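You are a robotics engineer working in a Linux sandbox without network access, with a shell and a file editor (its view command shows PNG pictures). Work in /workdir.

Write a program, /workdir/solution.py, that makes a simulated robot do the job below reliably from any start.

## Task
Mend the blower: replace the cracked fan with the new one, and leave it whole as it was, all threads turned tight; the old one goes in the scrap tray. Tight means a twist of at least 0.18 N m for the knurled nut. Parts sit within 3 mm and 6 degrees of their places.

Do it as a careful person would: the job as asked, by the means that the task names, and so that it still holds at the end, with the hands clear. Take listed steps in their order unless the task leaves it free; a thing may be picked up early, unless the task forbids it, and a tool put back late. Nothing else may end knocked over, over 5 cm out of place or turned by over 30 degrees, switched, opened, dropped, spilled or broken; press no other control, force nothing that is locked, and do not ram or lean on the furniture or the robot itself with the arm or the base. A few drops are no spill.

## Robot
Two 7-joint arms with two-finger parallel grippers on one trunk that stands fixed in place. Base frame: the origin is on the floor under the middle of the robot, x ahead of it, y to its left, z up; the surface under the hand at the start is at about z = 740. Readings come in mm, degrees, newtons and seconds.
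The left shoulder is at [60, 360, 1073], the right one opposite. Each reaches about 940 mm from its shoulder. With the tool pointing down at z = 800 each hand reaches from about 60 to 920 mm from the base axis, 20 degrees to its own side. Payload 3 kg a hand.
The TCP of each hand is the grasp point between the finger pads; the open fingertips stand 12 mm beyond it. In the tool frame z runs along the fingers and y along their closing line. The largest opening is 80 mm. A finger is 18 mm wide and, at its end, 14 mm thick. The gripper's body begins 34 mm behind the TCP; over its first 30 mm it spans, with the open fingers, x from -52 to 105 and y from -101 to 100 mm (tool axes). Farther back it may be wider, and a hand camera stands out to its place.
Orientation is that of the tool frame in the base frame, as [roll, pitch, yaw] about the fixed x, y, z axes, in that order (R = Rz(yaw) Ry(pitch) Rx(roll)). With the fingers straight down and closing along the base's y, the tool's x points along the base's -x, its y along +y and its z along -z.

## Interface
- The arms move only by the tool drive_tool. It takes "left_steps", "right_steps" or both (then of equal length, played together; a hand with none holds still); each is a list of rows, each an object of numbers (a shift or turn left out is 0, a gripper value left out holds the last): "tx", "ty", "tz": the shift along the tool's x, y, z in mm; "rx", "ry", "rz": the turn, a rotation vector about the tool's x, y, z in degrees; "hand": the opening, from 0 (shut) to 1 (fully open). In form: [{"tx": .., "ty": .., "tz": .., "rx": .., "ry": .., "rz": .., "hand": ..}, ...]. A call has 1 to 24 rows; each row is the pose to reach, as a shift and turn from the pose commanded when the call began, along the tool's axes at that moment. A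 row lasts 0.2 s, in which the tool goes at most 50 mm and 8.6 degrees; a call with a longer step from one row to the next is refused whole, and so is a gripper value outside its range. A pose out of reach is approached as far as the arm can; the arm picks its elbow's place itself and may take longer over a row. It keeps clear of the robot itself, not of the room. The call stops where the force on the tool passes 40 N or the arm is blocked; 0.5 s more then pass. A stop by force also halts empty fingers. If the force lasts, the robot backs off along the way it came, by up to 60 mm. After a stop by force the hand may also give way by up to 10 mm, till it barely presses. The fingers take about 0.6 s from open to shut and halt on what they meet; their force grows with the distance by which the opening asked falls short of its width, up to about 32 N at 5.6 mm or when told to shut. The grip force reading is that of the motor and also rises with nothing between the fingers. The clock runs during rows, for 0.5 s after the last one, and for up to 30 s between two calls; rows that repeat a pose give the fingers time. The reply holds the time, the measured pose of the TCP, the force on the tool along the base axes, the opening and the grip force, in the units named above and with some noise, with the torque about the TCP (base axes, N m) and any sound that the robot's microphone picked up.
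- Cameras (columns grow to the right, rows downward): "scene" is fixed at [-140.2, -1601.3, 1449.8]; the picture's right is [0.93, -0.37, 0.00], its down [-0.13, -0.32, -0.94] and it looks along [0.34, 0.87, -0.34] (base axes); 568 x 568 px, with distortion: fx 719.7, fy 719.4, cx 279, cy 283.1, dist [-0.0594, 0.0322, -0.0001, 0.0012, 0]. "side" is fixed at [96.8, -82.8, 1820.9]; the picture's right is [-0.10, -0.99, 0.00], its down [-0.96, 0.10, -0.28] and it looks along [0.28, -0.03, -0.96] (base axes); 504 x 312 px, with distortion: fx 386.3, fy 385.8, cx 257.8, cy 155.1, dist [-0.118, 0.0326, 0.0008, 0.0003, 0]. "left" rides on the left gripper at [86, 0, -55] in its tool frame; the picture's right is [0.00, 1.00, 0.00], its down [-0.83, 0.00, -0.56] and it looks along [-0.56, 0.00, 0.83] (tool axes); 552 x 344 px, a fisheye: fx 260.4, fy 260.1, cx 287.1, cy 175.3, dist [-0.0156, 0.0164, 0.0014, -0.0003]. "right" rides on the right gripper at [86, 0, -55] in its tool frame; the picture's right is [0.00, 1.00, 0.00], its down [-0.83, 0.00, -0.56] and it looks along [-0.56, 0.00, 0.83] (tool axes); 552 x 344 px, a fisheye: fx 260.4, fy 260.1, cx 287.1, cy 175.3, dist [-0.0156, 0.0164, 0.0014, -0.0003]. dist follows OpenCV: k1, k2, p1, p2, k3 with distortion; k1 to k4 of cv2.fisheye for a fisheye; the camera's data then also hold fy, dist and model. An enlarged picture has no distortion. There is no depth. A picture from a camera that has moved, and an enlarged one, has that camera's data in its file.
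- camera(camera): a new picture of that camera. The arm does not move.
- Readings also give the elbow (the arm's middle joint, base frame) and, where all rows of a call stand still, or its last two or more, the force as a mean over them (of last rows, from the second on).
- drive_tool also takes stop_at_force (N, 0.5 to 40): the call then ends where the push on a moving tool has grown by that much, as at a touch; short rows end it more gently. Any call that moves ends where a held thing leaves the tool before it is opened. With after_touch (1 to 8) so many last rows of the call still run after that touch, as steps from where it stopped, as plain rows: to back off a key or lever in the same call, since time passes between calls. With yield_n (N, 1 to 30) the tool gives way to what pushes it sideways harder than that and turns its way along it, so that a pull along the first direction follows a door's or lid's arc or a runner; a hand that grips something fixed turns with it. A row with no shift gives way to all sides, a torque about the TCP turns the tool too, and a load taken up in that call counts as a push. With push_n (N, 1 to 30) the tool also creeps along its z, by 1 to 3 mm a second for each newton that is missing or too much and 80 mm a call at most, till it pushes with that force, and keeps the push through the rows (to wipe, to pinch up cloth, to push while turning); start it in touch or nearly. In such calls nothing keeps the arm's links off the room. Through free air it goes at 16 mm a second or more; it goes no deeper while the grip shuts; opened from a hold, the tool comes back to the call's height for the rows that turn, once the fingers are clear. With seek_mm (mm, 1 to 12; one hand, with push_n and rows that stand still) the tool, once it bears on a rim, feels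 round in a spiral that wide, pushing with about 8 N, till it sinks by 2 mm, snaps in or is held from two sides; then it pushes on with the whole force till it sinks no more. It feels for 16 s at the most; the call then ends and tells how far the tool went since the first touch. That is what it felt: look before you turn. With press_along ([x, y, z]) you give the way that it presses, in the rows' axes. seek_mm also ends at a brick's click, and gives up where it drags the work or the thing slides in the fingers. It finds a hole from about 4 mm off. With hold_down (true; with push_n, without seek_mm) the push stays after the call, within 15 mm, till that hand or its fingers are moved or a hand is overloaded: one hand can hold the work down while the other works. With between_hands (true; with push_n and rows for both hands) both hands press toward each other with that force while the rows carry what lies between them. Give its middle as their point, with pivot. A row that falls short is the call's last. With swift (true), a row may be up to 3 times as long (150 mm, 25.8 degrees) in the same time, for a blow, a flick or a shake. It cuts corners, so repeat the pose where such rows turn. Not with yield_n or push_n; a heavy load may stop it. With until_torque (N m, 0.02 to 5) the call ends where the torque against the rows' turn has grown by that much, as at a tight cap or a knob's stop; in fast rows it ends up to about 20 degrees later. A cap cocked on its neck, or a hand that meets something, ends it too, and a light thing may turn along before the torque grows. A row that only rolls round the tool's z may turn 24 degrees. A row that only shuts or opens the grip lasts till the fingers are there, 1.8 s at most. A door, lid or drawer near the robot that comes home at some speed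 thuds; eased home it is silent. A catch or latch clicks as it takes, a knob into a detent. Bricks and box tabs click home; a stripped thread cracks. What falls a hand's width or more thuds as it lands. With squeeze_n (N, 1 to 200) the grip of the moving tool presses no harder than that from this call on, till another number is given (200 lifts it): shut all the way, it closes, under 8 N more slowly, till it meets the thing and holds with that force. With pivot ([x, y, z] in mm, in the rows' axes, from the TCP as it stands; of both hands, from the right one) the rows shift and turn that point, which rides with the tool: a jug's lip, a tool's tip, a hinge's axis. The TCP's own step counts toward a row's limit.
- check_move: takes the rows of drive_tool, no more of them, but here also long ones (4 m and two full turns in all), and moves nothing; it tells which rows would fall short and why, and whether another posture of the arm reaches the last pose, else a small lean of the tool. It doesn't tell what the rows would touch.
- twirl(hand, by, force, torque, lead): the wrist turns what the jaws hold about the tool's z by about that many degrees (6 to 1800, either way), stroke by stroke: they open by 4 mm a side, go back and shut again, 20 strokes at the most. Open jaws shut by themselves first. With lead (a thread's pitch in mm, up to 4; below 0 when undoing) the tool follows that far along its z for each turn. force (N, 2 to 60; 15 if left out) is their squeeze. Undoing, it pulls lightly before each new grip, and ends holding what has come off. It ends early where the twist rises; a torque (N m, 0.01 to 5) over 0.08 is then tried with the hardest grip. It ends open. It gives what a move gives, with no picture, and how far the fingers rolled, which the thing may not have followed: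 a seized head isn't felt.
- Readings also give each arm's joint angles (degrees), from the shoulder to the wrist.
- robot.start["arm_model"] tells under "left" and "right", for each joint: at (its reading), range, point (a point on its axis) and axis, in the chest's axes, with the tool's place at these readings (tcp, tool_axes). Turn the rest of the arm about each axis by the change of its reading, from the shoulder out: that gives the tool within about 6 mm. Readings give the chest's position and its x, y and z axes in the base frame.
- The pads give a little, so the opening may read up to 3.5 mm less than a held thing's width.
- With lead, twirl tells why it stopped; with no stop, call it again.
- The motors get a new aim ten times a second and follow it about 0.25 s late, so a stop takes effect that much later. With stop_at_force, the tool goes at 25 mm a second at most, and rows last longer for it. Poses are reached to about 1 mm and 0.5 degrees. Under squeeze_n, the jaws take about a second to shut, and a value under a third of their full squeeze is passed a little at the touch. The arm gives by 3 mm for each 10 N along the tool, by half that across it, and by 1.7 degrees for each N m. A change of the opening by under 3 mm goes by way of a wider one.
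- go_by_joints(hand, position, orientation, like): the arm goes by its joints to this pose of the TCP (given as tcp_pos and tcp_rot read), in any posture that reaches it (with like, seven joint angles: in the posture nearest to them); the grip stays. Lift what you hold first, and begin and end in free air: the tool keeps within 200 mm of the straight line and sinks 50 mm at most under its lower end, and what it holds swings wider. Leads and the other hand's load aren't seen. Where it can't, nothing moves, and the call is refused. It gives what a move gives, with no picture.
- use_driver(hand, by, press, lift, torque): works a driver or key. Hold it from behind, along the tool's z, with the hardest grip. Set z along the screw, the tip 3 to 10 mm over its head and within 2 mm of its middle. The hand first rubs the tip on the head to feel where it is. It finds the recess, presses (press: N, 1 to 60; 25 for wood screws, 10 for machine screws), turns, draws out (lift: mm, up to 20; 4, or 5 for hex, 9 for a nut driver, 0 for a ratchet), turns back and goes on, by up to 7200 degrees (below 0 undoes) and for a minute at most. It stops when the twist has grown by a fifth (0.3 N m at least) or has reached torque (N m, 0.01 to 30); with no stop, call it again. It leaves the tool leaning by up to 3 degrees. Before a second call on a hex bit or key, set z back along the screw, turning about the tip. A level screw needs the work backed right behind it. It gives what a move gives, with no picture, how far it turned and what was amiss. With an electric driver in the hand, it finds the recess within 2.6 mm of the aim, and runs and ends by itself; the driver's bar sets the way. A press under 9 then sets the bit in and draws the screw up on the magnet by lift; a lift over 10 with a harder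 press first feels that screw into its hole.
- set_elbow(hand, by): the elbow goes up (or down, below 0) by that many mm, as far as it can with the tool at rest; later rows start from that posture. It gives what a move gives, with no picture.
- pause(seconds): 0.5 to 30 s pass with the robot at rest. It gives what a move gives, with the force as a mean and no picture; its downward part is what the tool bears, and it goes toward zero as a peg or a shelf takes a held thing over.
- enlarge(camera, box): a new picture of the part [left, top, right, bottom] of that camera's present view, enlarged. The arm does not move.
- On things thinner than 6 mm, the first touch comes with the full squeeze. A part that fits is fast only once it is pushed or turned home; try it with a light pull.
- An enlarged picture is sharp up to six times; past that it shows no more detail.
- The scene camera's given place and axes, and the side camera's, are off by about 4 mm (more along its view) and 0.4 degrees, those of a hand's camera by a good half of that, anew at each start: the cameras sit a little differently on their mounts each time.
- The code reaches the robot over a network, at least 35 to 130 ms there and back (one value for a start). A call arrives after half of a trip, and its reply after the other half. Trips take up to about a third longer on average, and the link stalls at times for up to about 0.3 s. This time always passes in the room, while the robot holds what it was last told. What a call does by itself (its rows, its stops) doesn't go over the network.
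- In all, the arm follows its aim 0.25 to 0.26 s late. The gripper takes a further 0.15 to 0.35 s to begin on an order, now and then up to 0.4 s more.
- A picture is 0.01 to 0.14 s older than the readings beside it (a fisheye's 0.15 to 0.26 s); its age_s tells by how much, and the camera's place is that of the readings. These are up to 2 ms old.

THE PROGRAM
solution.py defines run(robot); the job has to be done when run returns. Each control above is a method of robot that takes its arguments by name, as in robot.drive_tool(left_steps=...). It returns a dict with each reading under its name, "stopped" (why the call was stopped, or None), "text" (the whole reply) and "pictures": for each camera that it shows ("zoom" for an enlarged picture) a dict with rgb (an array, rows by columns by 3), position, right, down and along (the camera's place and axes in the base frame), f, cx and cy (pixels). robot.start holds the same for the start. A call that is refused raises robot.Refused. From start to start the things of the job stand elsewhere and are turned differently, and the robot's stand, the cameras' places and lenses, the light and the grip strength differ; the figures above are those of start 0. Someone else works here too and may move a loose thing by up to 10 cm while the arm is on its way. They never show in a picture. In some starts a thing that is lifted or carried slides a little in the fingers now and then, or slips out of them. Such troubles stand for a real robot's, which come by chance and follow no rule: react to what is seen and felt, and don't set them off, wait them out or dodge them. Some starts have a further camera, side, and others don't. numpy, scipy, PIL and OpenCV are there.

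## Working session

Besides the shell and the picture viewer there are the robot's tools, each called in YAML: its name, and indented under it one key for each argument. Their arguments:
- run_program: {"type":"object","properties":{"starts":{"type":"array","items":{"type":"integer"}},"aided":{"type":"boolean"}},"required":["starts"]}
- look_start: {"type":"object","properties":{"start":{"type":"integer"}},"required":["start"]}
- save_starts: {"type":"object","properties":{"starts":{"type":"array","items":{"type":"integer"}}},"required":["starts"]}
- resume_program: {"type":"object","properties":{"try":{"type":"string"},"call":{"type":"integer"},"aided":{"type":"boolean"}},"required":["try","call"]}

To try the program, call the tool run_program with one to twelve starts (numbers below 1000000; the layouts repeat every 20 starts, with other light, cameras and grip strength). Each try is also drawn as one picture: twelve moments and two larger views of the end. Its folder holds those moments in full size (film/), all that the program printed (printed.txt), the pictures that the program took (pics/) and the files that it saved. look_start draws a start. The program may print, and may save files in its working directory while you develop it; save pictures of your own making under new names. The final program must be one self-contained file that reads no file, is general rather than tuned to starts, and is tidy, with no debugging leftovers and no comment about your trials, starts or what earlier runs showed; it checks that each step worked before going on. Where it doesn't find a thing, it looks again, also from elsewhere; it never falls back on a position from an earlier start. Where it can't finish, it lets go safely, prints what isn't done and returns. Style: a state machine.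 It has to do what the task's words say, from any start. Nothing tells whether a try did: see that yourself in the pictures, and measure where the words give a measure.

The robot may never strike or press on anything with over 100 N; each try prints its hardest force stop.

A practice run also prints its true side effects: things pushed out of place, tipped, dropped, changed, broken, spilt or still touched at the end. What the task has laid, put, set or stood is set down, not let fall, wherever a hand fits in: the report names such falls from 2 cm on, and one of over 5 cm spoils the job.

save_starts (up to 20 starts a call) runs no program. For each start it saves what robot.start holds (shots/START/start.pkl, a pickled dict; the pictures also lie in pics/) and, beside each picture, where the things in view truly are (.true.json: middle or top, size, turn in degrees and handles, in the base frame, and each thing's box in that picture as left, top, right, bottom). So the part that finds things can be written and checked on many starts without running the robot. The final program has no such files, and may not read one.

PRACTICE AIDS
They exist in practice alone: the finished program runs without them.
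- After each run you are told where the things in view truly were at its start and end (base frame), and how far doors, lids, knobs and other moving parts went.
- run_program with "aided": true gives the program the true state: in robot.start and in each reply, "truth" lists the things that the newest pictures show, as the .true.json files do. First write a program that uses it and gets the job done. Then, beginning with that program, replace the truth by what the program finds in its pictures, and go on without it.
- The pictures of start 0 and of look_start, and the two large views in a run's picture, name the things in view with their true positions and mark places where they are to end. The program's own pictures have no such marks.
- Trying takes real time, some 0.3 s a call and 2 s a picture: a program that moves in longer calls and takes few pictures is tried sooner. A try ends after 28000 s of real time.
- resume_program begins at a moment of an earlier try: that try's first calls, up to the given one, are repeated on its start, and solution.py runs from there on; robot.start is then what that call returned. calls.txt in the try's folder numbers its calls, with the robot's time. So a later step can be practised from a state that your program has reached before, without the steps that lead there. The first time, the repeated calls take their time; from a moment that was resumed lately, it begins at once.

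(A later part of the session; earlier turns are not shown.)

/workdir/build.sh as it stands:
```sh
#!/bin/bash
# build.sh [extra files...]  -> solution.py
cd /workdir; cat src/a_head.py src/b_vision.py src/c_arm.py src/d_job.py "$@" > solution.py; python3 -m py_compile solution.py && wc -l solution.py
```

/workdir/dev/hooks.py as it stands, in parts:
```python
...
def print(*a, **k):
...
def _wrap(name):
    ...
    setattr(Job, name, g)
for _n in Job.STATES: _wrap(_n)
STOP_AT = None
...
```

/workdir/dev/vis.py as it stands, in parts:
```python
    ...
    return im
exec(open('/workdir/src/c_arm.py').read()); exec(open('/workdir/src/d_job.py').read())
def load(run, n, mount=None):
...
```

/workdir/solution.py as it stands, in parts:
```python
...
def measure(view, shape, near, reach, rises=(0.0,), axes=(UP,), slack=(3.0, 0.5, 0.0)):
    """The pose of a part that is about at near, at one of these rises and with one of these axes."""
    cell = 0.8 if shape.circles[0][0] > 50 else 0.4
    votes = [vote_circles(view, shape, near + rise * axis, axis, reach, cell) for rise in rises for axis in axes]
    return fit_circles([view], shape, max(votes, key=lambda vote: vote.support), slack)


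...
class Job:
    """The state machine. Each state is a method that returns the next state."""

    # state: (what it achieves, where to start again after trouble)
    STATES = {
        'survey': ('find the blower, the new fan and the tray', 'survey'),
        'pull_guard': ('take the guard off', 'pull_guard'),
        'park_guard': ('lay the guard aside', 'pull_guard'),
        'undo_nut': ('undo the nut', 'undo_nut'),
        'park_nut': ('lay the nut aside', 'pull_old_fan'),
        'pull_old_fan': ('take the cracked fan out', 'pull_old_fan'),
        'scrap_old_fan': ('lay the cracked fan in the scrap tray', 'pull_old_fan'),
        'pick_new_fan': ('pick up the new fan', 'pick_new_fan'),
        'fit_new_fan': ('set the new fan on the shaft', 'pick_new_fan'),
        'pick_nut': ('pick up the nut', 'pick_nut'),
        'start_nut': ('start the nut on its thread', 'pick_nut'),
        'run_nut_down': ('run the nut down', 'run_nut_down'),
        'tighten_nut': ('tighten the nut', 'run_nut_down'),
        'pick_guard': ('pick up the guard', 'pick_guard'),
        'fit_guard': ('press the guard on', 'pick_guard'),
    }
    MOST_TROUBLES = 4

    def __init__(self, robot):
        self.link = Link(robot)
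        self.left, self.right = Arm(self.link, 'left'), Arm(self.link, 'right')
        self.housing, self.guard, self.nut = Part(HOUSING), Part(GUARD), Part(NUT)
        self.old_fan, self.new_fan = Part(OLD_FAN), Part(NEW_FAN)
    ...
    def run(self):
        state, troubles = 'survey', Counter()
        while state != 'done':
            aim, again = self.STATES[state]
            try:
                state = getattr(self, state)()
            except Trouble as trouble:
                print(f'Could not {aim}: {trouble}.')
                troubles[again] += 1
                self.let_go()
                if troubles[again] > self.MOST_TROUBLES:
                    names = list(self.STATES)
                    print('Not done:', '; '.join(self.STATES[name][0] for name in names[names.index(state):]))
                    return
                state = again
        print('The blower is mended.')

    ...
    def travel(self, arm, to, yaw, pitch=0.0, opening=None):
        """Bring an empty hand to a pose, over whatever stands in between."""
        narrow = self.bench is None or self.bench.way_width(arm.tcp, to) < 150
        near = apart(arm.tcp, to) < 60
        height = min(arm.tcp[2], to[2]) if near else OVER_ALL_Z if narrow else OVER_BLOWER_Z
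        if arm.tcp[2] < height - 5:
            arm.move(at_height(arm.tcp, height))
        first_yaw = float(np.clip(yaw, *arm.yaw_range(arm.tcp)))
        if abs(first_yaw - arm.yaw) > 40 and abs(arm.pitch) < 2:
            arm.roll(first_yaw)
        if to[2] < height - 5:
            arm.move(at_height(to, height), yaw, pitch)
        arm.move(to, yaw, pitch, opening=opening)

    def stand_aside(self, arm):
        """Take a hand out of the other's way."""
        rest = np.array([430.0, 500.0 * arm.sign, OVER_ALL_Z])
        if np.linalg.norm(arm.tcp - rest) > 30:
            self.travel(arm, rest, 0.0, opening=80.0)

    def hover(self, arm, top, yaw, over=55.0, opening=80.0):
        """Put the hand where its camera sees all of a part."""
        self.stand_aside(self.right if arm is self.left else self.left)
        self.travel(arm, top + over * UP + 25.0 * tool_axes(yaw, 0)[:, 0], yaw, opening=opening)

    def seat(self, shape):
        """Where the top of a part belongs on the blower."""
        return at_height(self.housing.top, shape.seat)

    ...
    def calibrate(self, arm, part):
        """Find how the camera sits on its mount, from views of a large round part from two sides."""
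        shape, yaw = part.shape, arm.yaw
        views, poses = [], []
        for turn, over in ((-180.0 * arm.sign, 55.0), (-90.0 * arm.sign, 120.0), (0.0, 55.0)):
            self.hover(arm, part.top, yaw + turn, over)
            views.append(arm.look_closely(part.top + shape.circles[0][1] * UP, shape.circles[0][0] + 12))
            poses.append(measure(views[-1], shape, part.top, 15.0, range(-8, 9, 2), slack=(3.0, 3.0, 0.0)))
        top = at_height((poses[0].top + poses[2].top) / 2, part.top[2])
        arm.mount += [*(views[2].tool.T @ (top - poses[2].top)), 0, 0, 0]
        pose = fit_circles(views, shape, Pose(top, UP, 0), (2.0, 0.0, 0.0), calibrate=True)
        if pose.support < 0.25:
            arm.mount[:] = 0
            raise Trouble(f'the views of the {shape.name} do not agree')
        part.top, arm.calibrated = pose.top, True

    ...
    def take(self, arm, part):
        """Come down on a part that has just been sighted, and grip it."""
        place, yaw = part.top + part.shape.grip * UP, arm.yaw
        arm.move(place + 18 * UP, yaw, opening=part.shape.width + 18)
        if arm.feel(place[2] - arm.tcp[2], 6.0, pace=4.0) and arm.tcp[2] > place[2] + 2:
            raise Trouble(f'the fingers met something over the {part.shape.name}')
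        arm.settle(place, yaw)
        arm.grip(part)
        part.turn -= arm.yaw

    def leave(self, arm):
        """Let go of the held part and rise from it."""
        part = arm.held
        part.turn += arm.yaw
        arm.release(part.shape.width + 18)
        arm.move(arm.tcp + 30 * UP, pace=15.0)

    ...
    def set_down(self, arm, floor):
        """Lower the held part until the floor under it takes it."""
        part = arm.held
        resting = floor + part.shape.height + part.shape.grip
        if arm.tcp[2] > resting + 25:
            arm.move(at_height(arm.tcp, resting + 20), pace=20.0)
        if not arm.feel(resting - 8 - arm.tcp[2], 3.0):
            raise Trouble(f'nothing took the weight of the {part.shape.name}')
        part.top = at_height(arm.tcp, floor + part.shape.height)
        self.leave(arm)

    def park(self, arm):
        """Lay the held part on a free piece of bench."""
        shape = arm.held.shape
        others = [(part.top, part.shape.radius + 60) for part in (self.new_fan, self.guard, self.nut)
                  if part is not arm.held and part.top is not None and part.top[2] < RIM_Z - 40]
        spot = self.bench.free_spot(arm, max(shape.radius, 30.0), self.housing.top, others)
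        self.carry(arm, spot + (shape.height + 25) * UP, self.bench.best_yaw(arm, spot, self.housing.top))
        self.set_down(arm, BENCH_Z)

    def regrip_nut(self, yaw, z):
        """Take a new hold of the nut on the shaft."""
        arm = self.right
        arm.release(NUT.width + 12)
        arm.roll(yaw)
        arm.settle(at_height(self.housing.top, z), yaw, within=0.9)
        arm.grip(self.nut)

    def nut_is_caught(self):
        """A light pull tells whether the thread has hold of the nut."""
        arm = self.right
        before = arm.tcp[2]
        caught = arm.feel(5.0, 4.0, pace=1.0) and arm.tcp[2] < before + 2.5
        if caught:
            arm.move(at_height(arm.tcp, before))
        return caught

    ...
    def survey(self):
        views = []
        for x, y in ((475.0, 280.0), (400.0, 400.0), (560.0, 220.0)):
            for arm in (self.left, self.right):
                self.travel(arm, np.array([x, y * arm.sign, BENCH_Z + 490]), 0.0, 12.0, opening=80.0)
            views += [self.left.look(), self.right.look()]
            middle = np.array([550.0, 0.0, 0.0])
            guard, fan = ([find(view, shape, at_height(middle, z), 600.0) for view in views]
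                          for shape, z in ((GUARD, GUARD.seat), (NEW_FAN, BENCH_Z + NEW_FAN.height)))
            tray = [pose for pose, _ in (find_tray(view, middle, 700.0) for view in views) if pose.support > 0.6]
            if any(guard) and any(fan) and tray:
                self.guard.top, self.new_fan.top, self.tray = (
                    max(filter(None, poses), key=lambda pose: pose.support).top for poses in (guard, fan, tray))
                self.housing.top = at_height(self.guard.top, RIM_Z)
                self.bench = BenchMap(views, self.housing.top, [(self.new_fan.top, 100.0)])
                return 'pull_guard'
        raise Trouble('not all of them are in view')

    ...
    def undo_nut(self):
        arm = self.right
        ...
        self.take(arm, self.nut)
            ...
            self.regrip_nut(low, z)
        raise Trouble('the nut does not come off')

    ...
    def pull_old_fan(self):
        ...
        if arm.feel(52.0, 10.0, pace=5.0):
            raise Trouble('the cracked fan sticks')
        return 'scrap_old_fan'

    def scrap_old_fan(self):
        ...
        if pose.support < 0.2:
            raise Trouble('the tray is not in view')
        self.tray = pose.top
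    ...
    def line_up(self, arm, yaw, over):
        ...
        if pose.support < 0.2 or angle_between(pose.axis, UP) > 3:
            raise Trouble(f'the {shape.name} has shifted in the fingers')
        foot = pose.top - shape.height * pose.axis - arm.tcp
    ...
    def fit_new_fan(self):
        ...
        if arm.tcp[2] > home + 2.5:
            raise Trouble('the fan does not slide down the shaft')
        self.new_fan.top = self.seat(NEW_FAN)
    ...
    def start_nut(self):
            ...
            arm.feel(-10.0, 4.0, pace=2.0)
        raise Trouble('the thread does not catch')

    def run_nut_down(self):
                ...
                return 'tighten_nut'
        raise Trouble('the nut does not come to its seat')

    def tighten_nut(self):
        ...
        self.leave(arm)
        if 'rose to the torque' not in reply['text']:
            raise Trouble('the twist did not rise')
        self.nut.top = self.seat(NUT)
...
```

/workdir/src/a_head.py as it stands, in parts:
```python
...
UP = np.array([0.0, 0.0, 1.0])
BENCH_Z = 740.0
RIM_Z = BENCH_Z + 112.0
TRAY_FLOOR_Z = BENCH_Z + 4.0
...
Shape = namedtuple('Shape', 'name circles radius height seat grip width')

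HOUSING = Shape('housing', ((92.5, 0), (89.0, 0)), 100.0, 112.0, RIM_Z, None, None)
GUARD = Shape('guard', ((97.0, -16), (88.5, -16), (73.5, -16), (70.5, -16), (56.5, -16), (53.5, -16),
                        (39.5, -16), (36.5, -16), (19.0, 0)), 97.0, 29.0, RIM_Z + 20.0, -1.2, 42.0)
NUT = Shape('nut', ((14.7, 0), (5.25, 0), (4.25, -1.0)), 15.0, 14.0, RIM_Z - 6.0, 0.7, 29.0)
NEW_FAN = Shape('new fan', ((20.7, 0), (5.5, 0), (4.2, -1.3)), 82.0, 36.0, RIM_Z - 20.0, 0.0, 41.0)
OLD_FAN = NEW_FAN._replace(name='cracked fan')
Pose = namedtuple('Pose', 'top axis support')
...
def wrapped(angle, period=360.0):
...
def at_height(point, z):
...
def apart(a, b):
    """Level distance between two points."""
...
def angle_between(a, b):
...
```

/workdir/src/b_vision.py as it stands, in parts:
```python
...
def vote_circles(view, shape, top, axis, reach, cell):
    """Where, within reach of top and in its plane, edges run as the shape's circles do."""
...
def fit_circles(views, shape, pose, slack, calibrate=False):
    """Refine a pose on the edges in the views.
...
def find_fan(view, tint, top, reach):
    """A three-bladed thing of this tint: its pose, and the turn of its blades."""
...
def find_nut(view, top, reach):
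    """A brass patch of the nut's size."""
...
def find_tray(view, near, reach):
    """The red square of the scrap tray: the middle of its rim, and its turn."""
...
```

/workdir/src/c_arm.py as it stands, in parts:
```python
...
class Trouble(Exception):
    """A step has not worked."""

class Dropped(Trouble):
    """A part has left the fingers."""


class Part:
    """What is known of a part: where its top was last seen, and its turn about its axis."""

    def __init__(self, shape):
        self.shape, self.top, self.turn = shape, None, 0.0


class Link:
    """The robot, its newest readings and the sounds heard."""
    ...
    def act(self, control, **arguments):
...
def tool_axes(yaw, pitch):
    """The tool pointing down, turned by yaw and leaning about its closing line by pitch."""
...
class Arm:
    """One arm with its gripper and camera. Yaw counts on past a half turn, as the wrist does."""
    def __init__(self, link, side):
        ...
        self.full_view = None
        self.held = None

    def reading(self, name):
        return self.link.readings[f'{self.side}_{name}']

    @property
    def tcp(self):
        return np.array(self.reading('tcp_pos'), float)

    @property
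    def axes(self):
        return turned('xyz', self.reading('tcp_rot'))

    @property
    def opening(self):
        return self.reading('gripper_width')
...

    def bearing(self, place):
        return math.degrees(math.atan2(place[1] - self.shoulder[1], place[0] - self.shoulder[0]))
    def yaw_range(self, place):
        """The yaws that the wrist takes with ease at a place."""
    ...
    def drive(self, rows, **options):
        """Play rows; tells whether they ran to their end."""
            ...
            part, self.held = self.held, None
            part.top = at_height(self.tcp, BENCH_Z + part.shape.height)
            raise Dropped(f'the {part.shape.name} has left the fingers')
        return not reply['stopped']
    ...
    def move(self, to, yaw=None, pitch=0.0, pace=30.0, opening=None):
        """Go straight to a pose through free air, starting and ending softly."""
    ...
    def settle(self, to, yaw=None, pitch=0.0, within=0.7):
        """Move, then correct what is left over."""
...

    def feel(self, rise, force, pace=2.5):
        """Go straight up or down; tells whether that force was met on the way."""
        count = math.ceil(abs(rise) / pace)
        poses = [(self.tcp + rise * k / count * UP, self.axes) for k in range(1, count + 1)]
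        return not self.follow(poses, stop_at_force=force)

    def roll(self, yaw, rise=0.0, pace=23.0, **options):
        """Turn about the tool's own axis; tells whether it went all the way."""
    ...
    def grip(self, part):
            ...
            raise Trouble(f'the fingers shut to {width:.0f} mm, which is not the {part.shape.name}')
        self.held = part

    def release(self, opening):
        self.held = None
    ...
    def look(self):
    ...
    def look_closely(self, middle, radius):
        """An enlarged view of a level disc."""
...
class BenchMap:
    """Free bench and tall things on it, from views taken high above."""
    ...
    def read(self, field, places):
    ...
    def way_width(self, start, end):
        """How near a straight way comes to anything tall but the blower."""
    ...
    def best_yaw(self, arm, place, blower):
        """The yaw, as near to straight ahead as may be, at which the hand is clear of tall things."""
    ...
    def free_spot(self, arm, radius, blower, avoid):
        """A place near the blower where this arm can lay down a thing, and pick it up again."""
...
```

```bash
cd /workdir; python3 - <<'E'
s=open('src/a_head.py').read()
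a=s.index("HOUSING = Shape"); b=s.index("NUT = Shape")
s=s[:a]+"""HOUSING = Shape('housing', ((91.6, 0), (87.8, 0)), 100.0, 112.0, RIM_Z, None, None)
GUARD = Shape('guard', (*((radius, -16.6) for radius in (96.5, 87.15, 73.25, 70.75, 56.25, 53.75, 39.25, 36.75)),
                        (18.9, 0)), 97.0, 29.0, RIM_Z + 20.0, -1.2, 42.0)
"""+s[b:]
open('src/a_head.py','w').write(s)
s=open('src/c_arm.py').read()
s=s.replace('''    """What is known of a part: where its top was last seen, and its turn about its axis."""

    def __init__(self, shape):
        self.shape, self.top, self.turn = shape, None, 0.0
''','''    """What is known of a part: its top and axis as last seen, and its turn about that axis."""

    def __init__(self, shape):
        self.shape, self.top, self.axis, self.turn = shape, None, UP, 0.0

    def place(self, top, axis=UP):
        self.top, self.axis = np.array(top, float), axis

    @property
    def tilt(self):
        return angle_between(self.axis, UP)

    @property
    def lies_flat(self):
        """On the bench or in the tray."""
        return self.tilt < 4 and self.top[2] < TRAY_FLOOR_Z + self.shape.height + 5
''')
s=s.replace('''class Dropped(Trouble):
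    """A part has left the fingers."""


''','')
s=s.replace('''            part.top = at_height(self.tcp, BENCH_Z + part.shape.height)
            raise Dropped(f''','''            part.place(self.tcp)
            raise Trouble(f''')
s=s.replace('''    def feel(self, rise, force, pace=2.5):
        """Go straight up or down; tells whether that force was met on the way."""
        count = math.ceil(abs(rise) / pace)
        poses = [(self.tcp + rise * k / count * UP, self.axes) for k in range(1, count + 1)]
''','''    def feel(self, shift, force, pace=2.5):
        """Shift slowly; tells whether that force was met on the way."""
        count = math.ceil(np.linalg.norm(shift) / pace + 1e-6)
        poses = [(self.tcp + shift * k / count, self.axes) for k in range(1, count + 1)]
''')
open('src/c_arm.py','w').write(s)
E
cat > src/d_job.py <<'E'

# ---------------------------------------------------------------- the job

THREAD_PITCH = 1.25
SHAFT_TIP_Z = RIM_Z - 9.0
TIGHTENING_TORQUE = 0.27
OVER_BLOWER_Z = RIM_Z + 60.0
OVER_ALL_Z = BENCH_Z + 325.0
LEAST_SUPPORT = 0.35


def measure(view, shape, near, reach, rises=(0.0,), axes=(UP,), slack=(3.0, 1.0, 0.0)):
    """The pose of a part that is about at near, at one of these rises and with one of these axes."""
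    cell = 0.8 if shape.circles[0][0] > 50 else 0.4
    votes = [vote_circles(view, shape, near + rise * axis, axis, reach, cell) for rise in rises for axis in axes]
    return fit_circles([view], shape, max(votes, key=lambda vote: vote.support), slack)


def find(view, shape, near, reach):
    """Roughly where a part stands upright, at the height of near and within reach of it; or None."""
    if shape is NUT:
        pose, least = find_nut(view, near, reach), 0.5
    elif shape in (NEW_FAN, OLD_FAN):
        pose, least = find_fan(view, 'white' if shape is NEW_FAN else 'tan', near, reach)[0], 0.55
    else:
        pose, least = vote_circles(view, shape, near, UP, reach, 2.0), 0.3
    return pose if pose.support >= least else None


Step = namedtuple('Step', 'aim hand part again')


class Job:
    """The state machine. Each state is a method that returns the next state."""

    STEPS = {
        'survey': Step('find the blower, the new fan and the tray', None, None, 'survey'),
        'pull_guard': Step('take the guard off', 'left', 'guard', 'pull_guard'),
        'park_guard': Step('lay the guard aside', 'left', 'guard', 'pull_guard'),
        'undo_nut': Step('undo the nut', 'right', 'nut', 'undo_nut'),
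        'park_nut': Step('lay the nut aside', 'right', 'nut', 'undo_nut'),
        'pull_old_fan': Step('take the cracked fan out', 'right', 'old_fan', 'pull_old_fan'),
        'scrap_old_fan': Step('lay the cracked fan in the scrap tray', 'right', 'old_fan', 'pull_old_fan'),
        'pick_new_fan': Step('pick up the new fan', 'left', 'new_fan', 'pick_new_fan'),
        'bring_new_fan': Step('bring the new fan to the shaft', 'left', 'new_fan', 'pick_new_fan'),
        'seat_new_fan': Step('slide the new fan home', 'left', 'new_fan', 'pick_new_fan'),
        'pick_nut': Step('pick up the nut', 'right', 'nut', 'pick_nut'),
        'bring_nut': Step('bring the nut to the shaft', 'right', 'nut', 'pick_nut'),
        'start_nut': Step('start the nut on its thread', 'right', 'nut', 'pick_nut'),
        'run_nut_down': Step('run the nut down', 'right', 'nut', 'pick_nut'),
        'tighten_nut': Step('tighten the nut', 'right', 'nut', 'pick_nut'),
        'pick_guard': Step('pick up the guard', 'left', 'guard', 'pick_guard'),
        'bring_guard': Step('bring the guard to the housing', 'left', 'guard', 'pick_guard'),
        'press_guard': Step('press the guard on', 'left', 'guard', 'pick_guard'),
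    }
    MOST_TROUBLES = 6

    def __init__(self, robot):
        self.link = Link(robot)
        self.left, self.right = Arm(self.link, 'left'), Arm(self.link, 'right')
        self.housing, self.guard, self.nut = Part(HOUSING), Part(GUARD), Part(NUT)
        self.old_fan, self.new_fan = Part(OLD_FAN), Part(NEW_FAN)
        self.tray = self.bench = self.blade_turn = None
        self.step = self.STEPS['survey']

    def run(self):
        state, troubles = 'survey', Counter()
        while state != 'done':
            self.step = self.STEPS.get(state, self.step)
            try:
                state = getattr(self, state)()
            except Trouble as trouble:
                print(f'Could not {self.step.aim}: {trouble}.')
                troubles[self.step.again] += 1
                state = 'recover' if troubles[self.step.again] <= self.MOST_TROUBLES else 'give_up'

    # ------------------------------------------------------------ getting about

    def travel(self, arm, to, yaw, pitch=0.0, opening=None):
        """Bring an empty hand to a pose, over whatever stands in between."""
        if apart(arm.tcp, to) < 45 and (abs(yaw - arm.yaw) < 20 or min(arm.tcp[2], to[2]) > RIM_Z):
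            height = min(arm.tcp[2], to[2])
        elif self.bench and self.bench.way_width(arm.tcp, to) > 150:
            height = OVER_BLOWER_Z
        else:
            height = OVER_ALL_Z
        if arm.tcp[2] < height - 5:
            arm.move(at_height(arm.tcp, height))
        first_yaw = float(np.clip(yaw, *arm.yaw_range(arm.tcp)))
        if abs(first_yaw - arm.yaw) > 40 and abs(arm.pitch) < 2:
            arm.roll(first_yaw)
        if to[2] < height - 5:
            arm.move(at_height(to, height), yaw, pitch)
        arm.move(to, yaw, pitch, opening=opening)

    def stand_aside(self, arm):
        """Take a hand out of the other's way."""
        rest = np.array([430.0, 500.0 * arm.sign, OVER_ALL_Z])
        if np.linalg.norm(arm.tcp - rest) > 30:
            self.travel(arm, rest, 0.0, opening=80.0)

    def hover(self, arm, top, yaw=None, over=55.0):
        """Put the hand where its camera sees all of a part."""
        self.stand_aside(self.right if arm is self.left else self.left)
        if yaw is None:
            yaw = 0.0 if top[2] > RIM_Z - 40 else self.bench.best_yaw(arm, top, self.housing.top)
        self.travel(arm, top + over * UP + 25.0 * tool_axes(yaw, 0)[:, 0], yaw, opening=80.0)

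    def seat(self, shape):
        """Where the top of a part belongs on the blower."""
        return at_height(self.housing.top, shape.seat)

    def on_blower(self, part):
        """Whether a part is on the blower's axis, if not yet home."""
        return (apart(part.top, self.housing.top) < 4 and part.tilt < 4
                and -3 < part.top[2] - part.shape.seat < 14)

    # ------------------------------------------------------------ looking

    def close_up(self, arm, shape, top, **options):
        view = arm.look_closely(top + shape.circles[0][1] * UP, shape.circles[0][0] + 14)
        return measure(view, shape, top, 12.0, **options)

    def sight(self, arm, part):
        """Hover over a part that should stand upright, and measure where it is."""
        shape = part.shape
        for _ in range(3):
            self.hover(arm, part.top)
            if arm.calibrated:
                pose = self.close_up(arm, shape, part.top)
                if pose.support > LEAST_SUPPORT:
                    part.place(at_height(pose.top, part.top[2]))
                    return
            rough = find(arm.look(), shape, part.top, 130.0) or self.search(arm, shape, part.top)
            if not rough:
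                break
            shift = apart(rough.top, part.top)
            part.place(rough.top)
            if not arm.calibrated and shift < 25:
                self.calibrate(arm, part)
        raise Trouble(f'the {shape.name} is not to be seen where it was')

    def search(self, arm, shape, near):
        """Look for an upright part from higher up, and from several sides."""
        for ahead, aside, z in ((-30, 0, 0), (-120, 120, 80), (-60, -120, 40)):
            place = np.array([np.clip(near[0] + ahead, 330, 620), near[1] + aside * arm.sign, OVER_ALL_Z + z])
            self.travel(arm, arm.within_reach(place), 0.0, 12.0, opening=80.0)
            pose = find(arm.look(), shape, near, 300.0)
            if pose:
                return pose
        return None

    def calibrate(self, arm, part):
        """Find how the camera sits on its mount, from views of a large round part from three sides."""
        shape = part.shape
        views, poses = [], []
        for yaw, over in ((-180.0 * arm.sign, 55.0), (-90.0 * arm.sign, 120.0), (0.0, 55.0)):
            self.hover(arm, part.top, yaw, over)
            views.append(arm.look_closely(part.top + shape.circles[0][1] * UP, shape.circles[0][0] + 14))
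            poses.append(measure(views[-1], shape, part.top, 15.0, range(-8, 9, 2), slack=(3.0, 3.0, 0.0)))
        top = at_height((poses[0].top + poses[2].top) / 2, part.top[2])
        arm.mount[:3] = views[2].tool.T @ (top - poses[2].top)
        pose = fit_circles(views, shape, Pose(top, UP, 0), (2.0, 0.0, 0.0), calibrate=True)
        if pose.support < LEAST_SUPPORT:
            arm.mount[:] = 0
            raise Trouble(f'the views of the {shape.name} do not agree')
        part.place(pose.top)
        arm.calibrated = True

    def track_down(self, arm, part):
        """Find a part that has fallen or shifted, however it now lies."""
        shape = part.shape
        over_blower = apart(part.top, self.housing.top) < 200
        self.hover(arm, at_height(part.top, RIM_Z + 30), 0.0)
        view = arm.look()
        for z in [shape.seat] * over_blower + [BENCH_Z + shape.height]:
            rough = find(view, shape, at_height(part.top, z), 150.0)
            if rough:
                pose = self.close_up(arm, shape, rough.top, rises=range(-4, 15, 2), slack=(3.0, 3.0, 3.0))
                if pose.support > LEAST_SUPPORT:
                    part.place(pose.top, pose.axis)
                    return
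        raise Trouble(f'the {shape.name} is nowhere to be seen')

    def check_home(self, arm, part, within):
        """Look whether a part that has just been let go sits in its place on the blower."""
        shape = part.shape
        self.hover(arm, at_height(self.housing.top, max(shape.seat, RIM_Z)))
        if shape is not GUARD:
            self.sight(arm, self.housing)
        pose = self.close_up(arm, shape, self.seat(shape), rises=range(-2, 9, 2), slack=(3.0, 3.0, 3.0))
        if pose.support < LEAST_SUPPORT:
            raise Trouble(f'the {shape.name} is not to be seen on the blower')
        part.place(pose.top, pose.axis)
        if not self.on_blower(part) or part.top[2] > shape.seat + within or part.tilt > 2:
            raise Trouble(f'the {shape.name} is not home')

    # ------------------------------------------------------------ handling

    def take(self, arm, part, yaw=None):
        """Come down on a part that has just been sighted, and grip it."""
        place = part.top + part.shape.grip * UP
        yaw = arm.yaw if yaw is None else yaw
        self.travel(arm, place + 18 * UP, yaw, opening=part.shape.width + 18)
        if arm.feel(place - arm.tcp, 6.0, pace=4.0) and arm.tcp[2] > place[2] + 2:
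            raise Trouble(f'the fingers met something over the {part.shape.name}')
        arm.settle(place, yaw)
        arm.grip(part)
        part.turn -= arm.yaw

    def leave(self, arm):
        """Let go of the held part and rise from it."""
        part = arm.held
        part.turn += arm.yaw
        arm.release(part.shape.width + 18)
        arm.move(arm.tcp + 30 * UP, pace=15.0)

    def carry(self, arm, to, yaw):
        """Take the held part to over a place, just clear of the blower."""
        shape = arm.held.shape
        height = RIM_Z + 10 + shape.radius / 10 + shape.height
        if arm.tcp[2] < height - 3:
            arm.move(at_height(arm.tcp, height), pace=20.0)
        first_yaw = float(np.clip(yaw, *arm.yaw_range(arm.tcp)))
        if abs(first_yaw - arm.yaw) > 40:
            arm.roll(first_yaw, pace=15.0)
        arm.move(at_height(to, height), yaw, pace=25.0)

    def set_down(self, arm, place):
        """Lower the held part until the bench or the tray takes it at this place."""
        part = arm.held
        top = place + part.shape.height * UP
        arm.move(top + 20 * UP, pace=20.0)
        if not arm.feel(-30 * UP, 3.0):
            raise Trouble(f'nothing took the weight of the {part.shape.name}')
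        part.place(top)
        self.leave(arm)

    def park(self, arm):
        """Lay the held part on a free piece of bench."""
        shape = arm.held.shape
        others = [(part.top, part.shape.radius + 60) for part in (self.new_fan, self.guard, self.nut)
                  if part is not arm.held and part.lies_flat]
        spot = self.bench.free_spot(arm, max(shape.radius, 30.0), self.housing.top, others)
        self.carry(arm, spot, self.bench.best_yaw(arm, spot, self.housing.top))
        self.set_down(arm, spot)

    def line_up(self, arm, yaw, foot_z, most_tilt):
        """Bring the held part onto the blower's axis, its foot at this height."""
        part, shape = arm.held, arm.held.shape
        self.carry(arm, self.housing.top, yaw)
        pose = self.close_up(arm, shape, arm.tcp - shape.grip * UP, rises=range(-8, 5, 2), slack=(3.0, 3.0, 5.0))
        if pose.support < 0.25 or angle_between(pose.axis, -arm.axes[:, 2]) > most_tilt:
            raise Trouble(f'the {shape.name} has shifted in the fingers')
        arm.hold = (pose.top - arm.tcp) @ arm.axes
        pitch = -math.degrees(math.asin(-(pose.axis @ arm.axes)[0]))
        top = at_height(self.housing.top, foot_z + shape.height)
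        aim = top - tool_axes(yaw, pitch) @ arm.hold
        arm.move(aim + 10 * UP, yaw, pitch, pace=15.0)
        if arm.feel(aim - arm.tcp, 4.0):
            raise Trouble(f'the {shape.name} met something over the blower')
        arm.settle(aim, yaw, pitch, within=0.6)
        part.place(top)

    def regrip_nut(self, yaw):
        """Take a new hold of the nut on the shaft."""
        arm = self.right
        arm.release(NUT.width + 12)
        arm.roll(yaw)
        arm.settle(self.nut.top + NUT.grip * UP, yaw, within=0.9)
        arm.grip(self.nut)

    def turn_nut(self, yaw, **options):
        """One stroke along the thread; tells whether it went all the way."""
        arm, first_yaw = self.right, self.right.yaw
        through = arm.roll(yaw, (yaw - first_yaw) / 360 * THREAD_PITCH, **options)
        self.nut.top[2] = max(self.nut.top[2] + (arm.yaw - first_yaw) / 360 * THREAD_PITCH, NUT.seat)
        return through

    def nut_is_caught(self):
        """A light pull tells whether the thread has hold of the nut."""
        arm = self.right
        before = arm.tcp
        caught = arm.feel(5 * UP, 4.0, pace=1.0) and arm.tcp[2] < before[2] + 2.5
        if caught:
            arm.move(before)
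        return caught

    def let_go(self, arm):
        """Put down what a hand still holds: aside if it is free, else where it sticks."""
        if arm.held and not arm.feel(6 * UP, 4.0, pace=1.0):
            self.park(arm)
        if arm.held:
            self.leave(arm)

    # ------------------------------------------------------------ states

    def survey(self):
        views = []
        for x, y in ((475.0, 280.0), (400.0, 400.0), (560.0, 220.0)):
            for arm in (self.left, self.right):
                self.travel(arm, np.array([x, y * arm.sign, BENCH_Z + 490]), 0.0, 12.0, opening=80.0)
            views += [self.left.look(), self.right.look()]
            middle = np.array([550.0, 0.0, 0.0])
            guard, fan = ([find(view, shape, at_height(middle, z), 600.0) for view in views]
                          for shape, z in ((GUARD, GUARD.seat), (NEW_FAN, BENCH_Z + NEW_FAN.height)))
            tray = [pose for pose, _ in (find_tray(view, middle, 700.0) for view in views) if pose.support > 0.6]
            if any(guard) and any(fan) and tray:
                guard, fan, self.tray = (max(filter(None, poses), key=lambda pose: pose.support).top
                                         for poses in (guard, fan, tray))
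                self.new_fan.place(fan)
                self.note_blower(guard)
                self.bench = BenchMap(views, guard, [(fan, 100.0)])
                return 'pull_guard'
        raise Trouble('not all of them are in view')

    def note_blower(self, place):
        for part in (self.housing, self.old_fan, self.nut, self.guard):
            part.place(at_height(place, part.shape.seat))

    def pull_guard(self):
        arm = self.left
        if self.guard.lies_flat:
            return 'undo_nut'
        self.sight(arm, self.guard)
        self.note_blower(self.guard.top)
        self.take(arm, self.guard)
        if arm.feel(20 * UP, 25.0):
            raise Trouble('the guard sticks')
        return 'park_guard'

    def park_guard(self):
        self.park(self.left)
        self.sight(self.left, self.guard)
        return 'undo_nut'

    def undo_nut(self):
        arm = self.right
        if self.nut.lies_flat:
            return 'pull_old_fan'
        self.sight(arm, self.housing)
        if self.blade_turn is None:
            self.blade_turn = find_fan(arm.look(), 'tan', self.seat(OLD_FAN), 10.0)[1]
        self.nut.place(at_height(self.housing.top, self.nut.top[2]))
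        low, high = arm.yaw_range(self.housing.top)
        self.take(arm, self.nut, low)
        for _ in range(16):
            self.turn_nut(high)
            if self.nut.top[2] > NUT.seat + 4.5 and not self.nut_is_caught():
                return 'park_nut'
            self.regrip_nut(low)
        raise Trouble('the nut does not come off')

    def park_nut(self):
        self.park(self.right)
        self.sight(self.right, self.nut)
        return 'pull_old_fan'

    def in_tray(self, part):
        return apart(part.top, self.tray) < 30 and part.lies_flat

    def pull_old_fan(self):
        arm = self.right
        if self.in_tray(self.old_fan):
            return 'pick_new_fan'
        self.sight(arm, self.old_fan)
        self.take(arm, self.old_fan)
        if arm.feel(52 * UP, 10.0, pace=5.0):
            raise Trouble('the cracked fan sticks')
        return 'scrap_old_fan'

    def scrap_old_fan(self):
        arm = self.right
        self.carry(arm, self.tray, self.bench.best_yaw(arm, self.tray, self.housing.top))
        pose, _ = find_tray(arm.look(), self.tray, 130.0)
        if pose.support < 0.2:
            raise Trouble('the tray is not in view')
        self.tray = pose.top
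        arm.move(at_height(self.tray, arm.tcp[2]))
        self.set_down(arm, at_height(self.tray, TRAY_FLOOR_Z))
        self.sight(arm, self.old_fan)
        if not self.in_tray(self.old_fan):
            raise Trouble('the cracked fan is not in the tray')
        return 'pick_new_fan'

    def pick_new_fan(self):
        arm = self.left
        self.sight(arm, self.housing)
        self.sight(arm, self.new_fan)
        if self.on_blower(self.new_fan):
            self.take(arm, self.new_fan)
            return 'seat_new_fan'
        self.new_fan.turn = find_fan(arm.look(), 'white', self.new_fan.top, 10.0)[1]
        self.take(arm, self.new_fan)
        return 'bring_new_fan'

    def bring_new_fan(self):
        yaw = wrapped(self.blade_turn - self.new_fan.turn + 30, 120.0) - 30
        self.line_up(self.left, yaw, SHAFT_TIP_Z + 5, 5.0)
        return 'seat_new_fan'

    def seat_new_fan(self):
        arm = self.left
        arm.feel((NEW_FAN.seat - 5 - arm.held_top[2]) * UP, 5.0)
        if arm.held_top[2] > NEW_FAN.seat + 2:
            arm.drive([{}, {}], push_n=10.0, seek_mm=4.0)
        if abs(arm.held_top[2] - NEW_FAN.seat) > 3:
            raise Trouble('the fan does not slide down the shaft')
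        self.leave(arm)
        self.check_home(arm, self.new_fan, 2.5)
        return 'pick_nut'

    def pick_nut(self):
        arm = self.right
        self.sight(arm, self.housing)
        self.sight(arm, self.nut)
        if self.on_blower(self.nut):
            self.take(arm, self.nut, arm.yaw_range(self.housing.top)[1])
            return 'start_nut'
        self.take(arm, self.nut)
        return 'bring_nut'

    def bring_nut(self):
        self.line_up(self.right, self.right.yaw_range(self.housing.top)[1], SHAFT_TIP_Z + 4, 3.0)
        return 'start_nut'

    def start_nut(self):
        arm = self.right
        low, high = arm.yaw_range(self.housing.top)
        for _ in range(3):
            if not arm.feel(-13 * UP, 4.0, pace=2.0):
                raise Trouble('the nut does not meet the shaft')
            arm.roll(low, push_n=4.0, until_torque=0.15)
            self.nut.place(at_height(self.housing.top, arm.held_top[2]))
            if self.nut_is_caught():
                return 'run_nut_down'
            arm.roll(high)
        raise Trouble('the thread does not catch')

    def run_nut_down(self):
        low, high = self.right.yaw_range(self.housing.top)
        for _ in range(14):
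            self.regrip_nut(high)
            if not self.turn_nut(low, until_torque=0.12) and self.nut.top[2] < NUT.seat + 1.5:
                return 'tighten_nut'
        raise Trouble('the nut does not come to its seat')

    def tighten_nut(self):
        arm = self.right
        self.nut.place(self.seat(NUT))
        self.regrip_nut(arm.yaw_range(self.housing.top)[1] - 100)
        reply = self.link.act('twirl', hand=arm.side, by=180.0, torque=TIGHTENING_TORQUE, lead=THREAD_PITCH, force=30.0)
        self.leave(arm)
        if 'rose to the torque' not in reply['text']:
            raise Trouble('the twist did not rise')
        self.check_home(arm, self.nut, 2.0)
        return 'pick_guard'

    def pick_guard(self):
        arm = self.left
        if self.on_blower(self.guard):
            self.sight(arm, self.guard)
            self.take(arm, self.guard)
            return 'press_guard'
        self.sight(arm, self.housing)
        self.sight(arm, self.guard)
        self.take(arm, self.guard)
        return 'bring_guard'

    def bring_guard(self):
        yaw = float(np.clip(-self.guard.turn, *self.left.yaw_range(self.housing.top)))
        self.line_up(self.left, yaw, RIM_Z + 4, 5.0)
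        return 'press_guard'

    def press_guard(self):
        arm = self.left
        arm.feel((GUARD.seat - 6 - arm.held_top[2]) * UP, 10.0, pace=2.0)
        self.leave(arm)
        self.check_home(arm, self.guard, 1.5)
        self.stand_aside(arm)
        print('The blower is mended.')
        return 'done'

    def recover(self):
        """After trouble: find the step's part again, and leave it either on the blower's axis or flat."""
        if self.step.part:
            arm, part = getattr(self, self.step.hand), getattr(self, self.step.part)
            self.let_go(arm)
            self.track_down(arm, part)
            if not (self.on_blower(part) or part.lies_flat):
                raise Trouble(f'the {part.shape.name} lies askew')
        return self.step.again

    def give_up(self):
        for arm in (self.left, self.right):
            try:
                self.let_go(arm)
                self.stand_aside(arm)
            except Trouble as trouble:
                print(f'Could not clear the {arm.side} hand: {trouble}.')
        steps = list(self.STEPS.values())
        print('Not done:', '; '.join(step.aim for step in steps[steps.index(self.step):]) + '.')
        return 'done'


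def run(robot):
    Job(robot).run()
E
python3 - <<'E'
s=open('/workdir/src/c_arm.py').read()
s=s.replace('''        self.held = None

    def reading''','''        self.held, self.hold = None, np.zeros(3)

    def reading''')
s=s.replace('''    def bearing(self, place):''','''    @property
    def held_top(self):
        return self.tcp + self.axes @ self.hold

    def within_reach(self, place):
        """The place itself, or the nearest one at its height that the hand gets to with ease."""
        way = (place - self.shoulder) * (1, 1, 0)
        return place - way * max(0.0, 1 - 680.0 / np.linalg.norm(way))

    def bearing(self, place):''')
s=s.replace('''        self.held = part

''','''        self.held, self.hold = part, np.array([0.0, 0.0, part.shape.grip])

''')
open('/workdir/src/c_arm.py','w').write(s)
s=open('/workdir/dev/hooks.py').read()
s=s.replace("for _n in Job.STATES: _wrap(_n)","for _n in [*Job.STEPS, 'recover', 'give_up']: _wrap(_n)\nJob.MOST_TROUBLES = 3")
open('/workdir/dev/hooks.py','w').write(s)
E
./build.sh dev/hooks.py
```

```text
1107 solution.py
```

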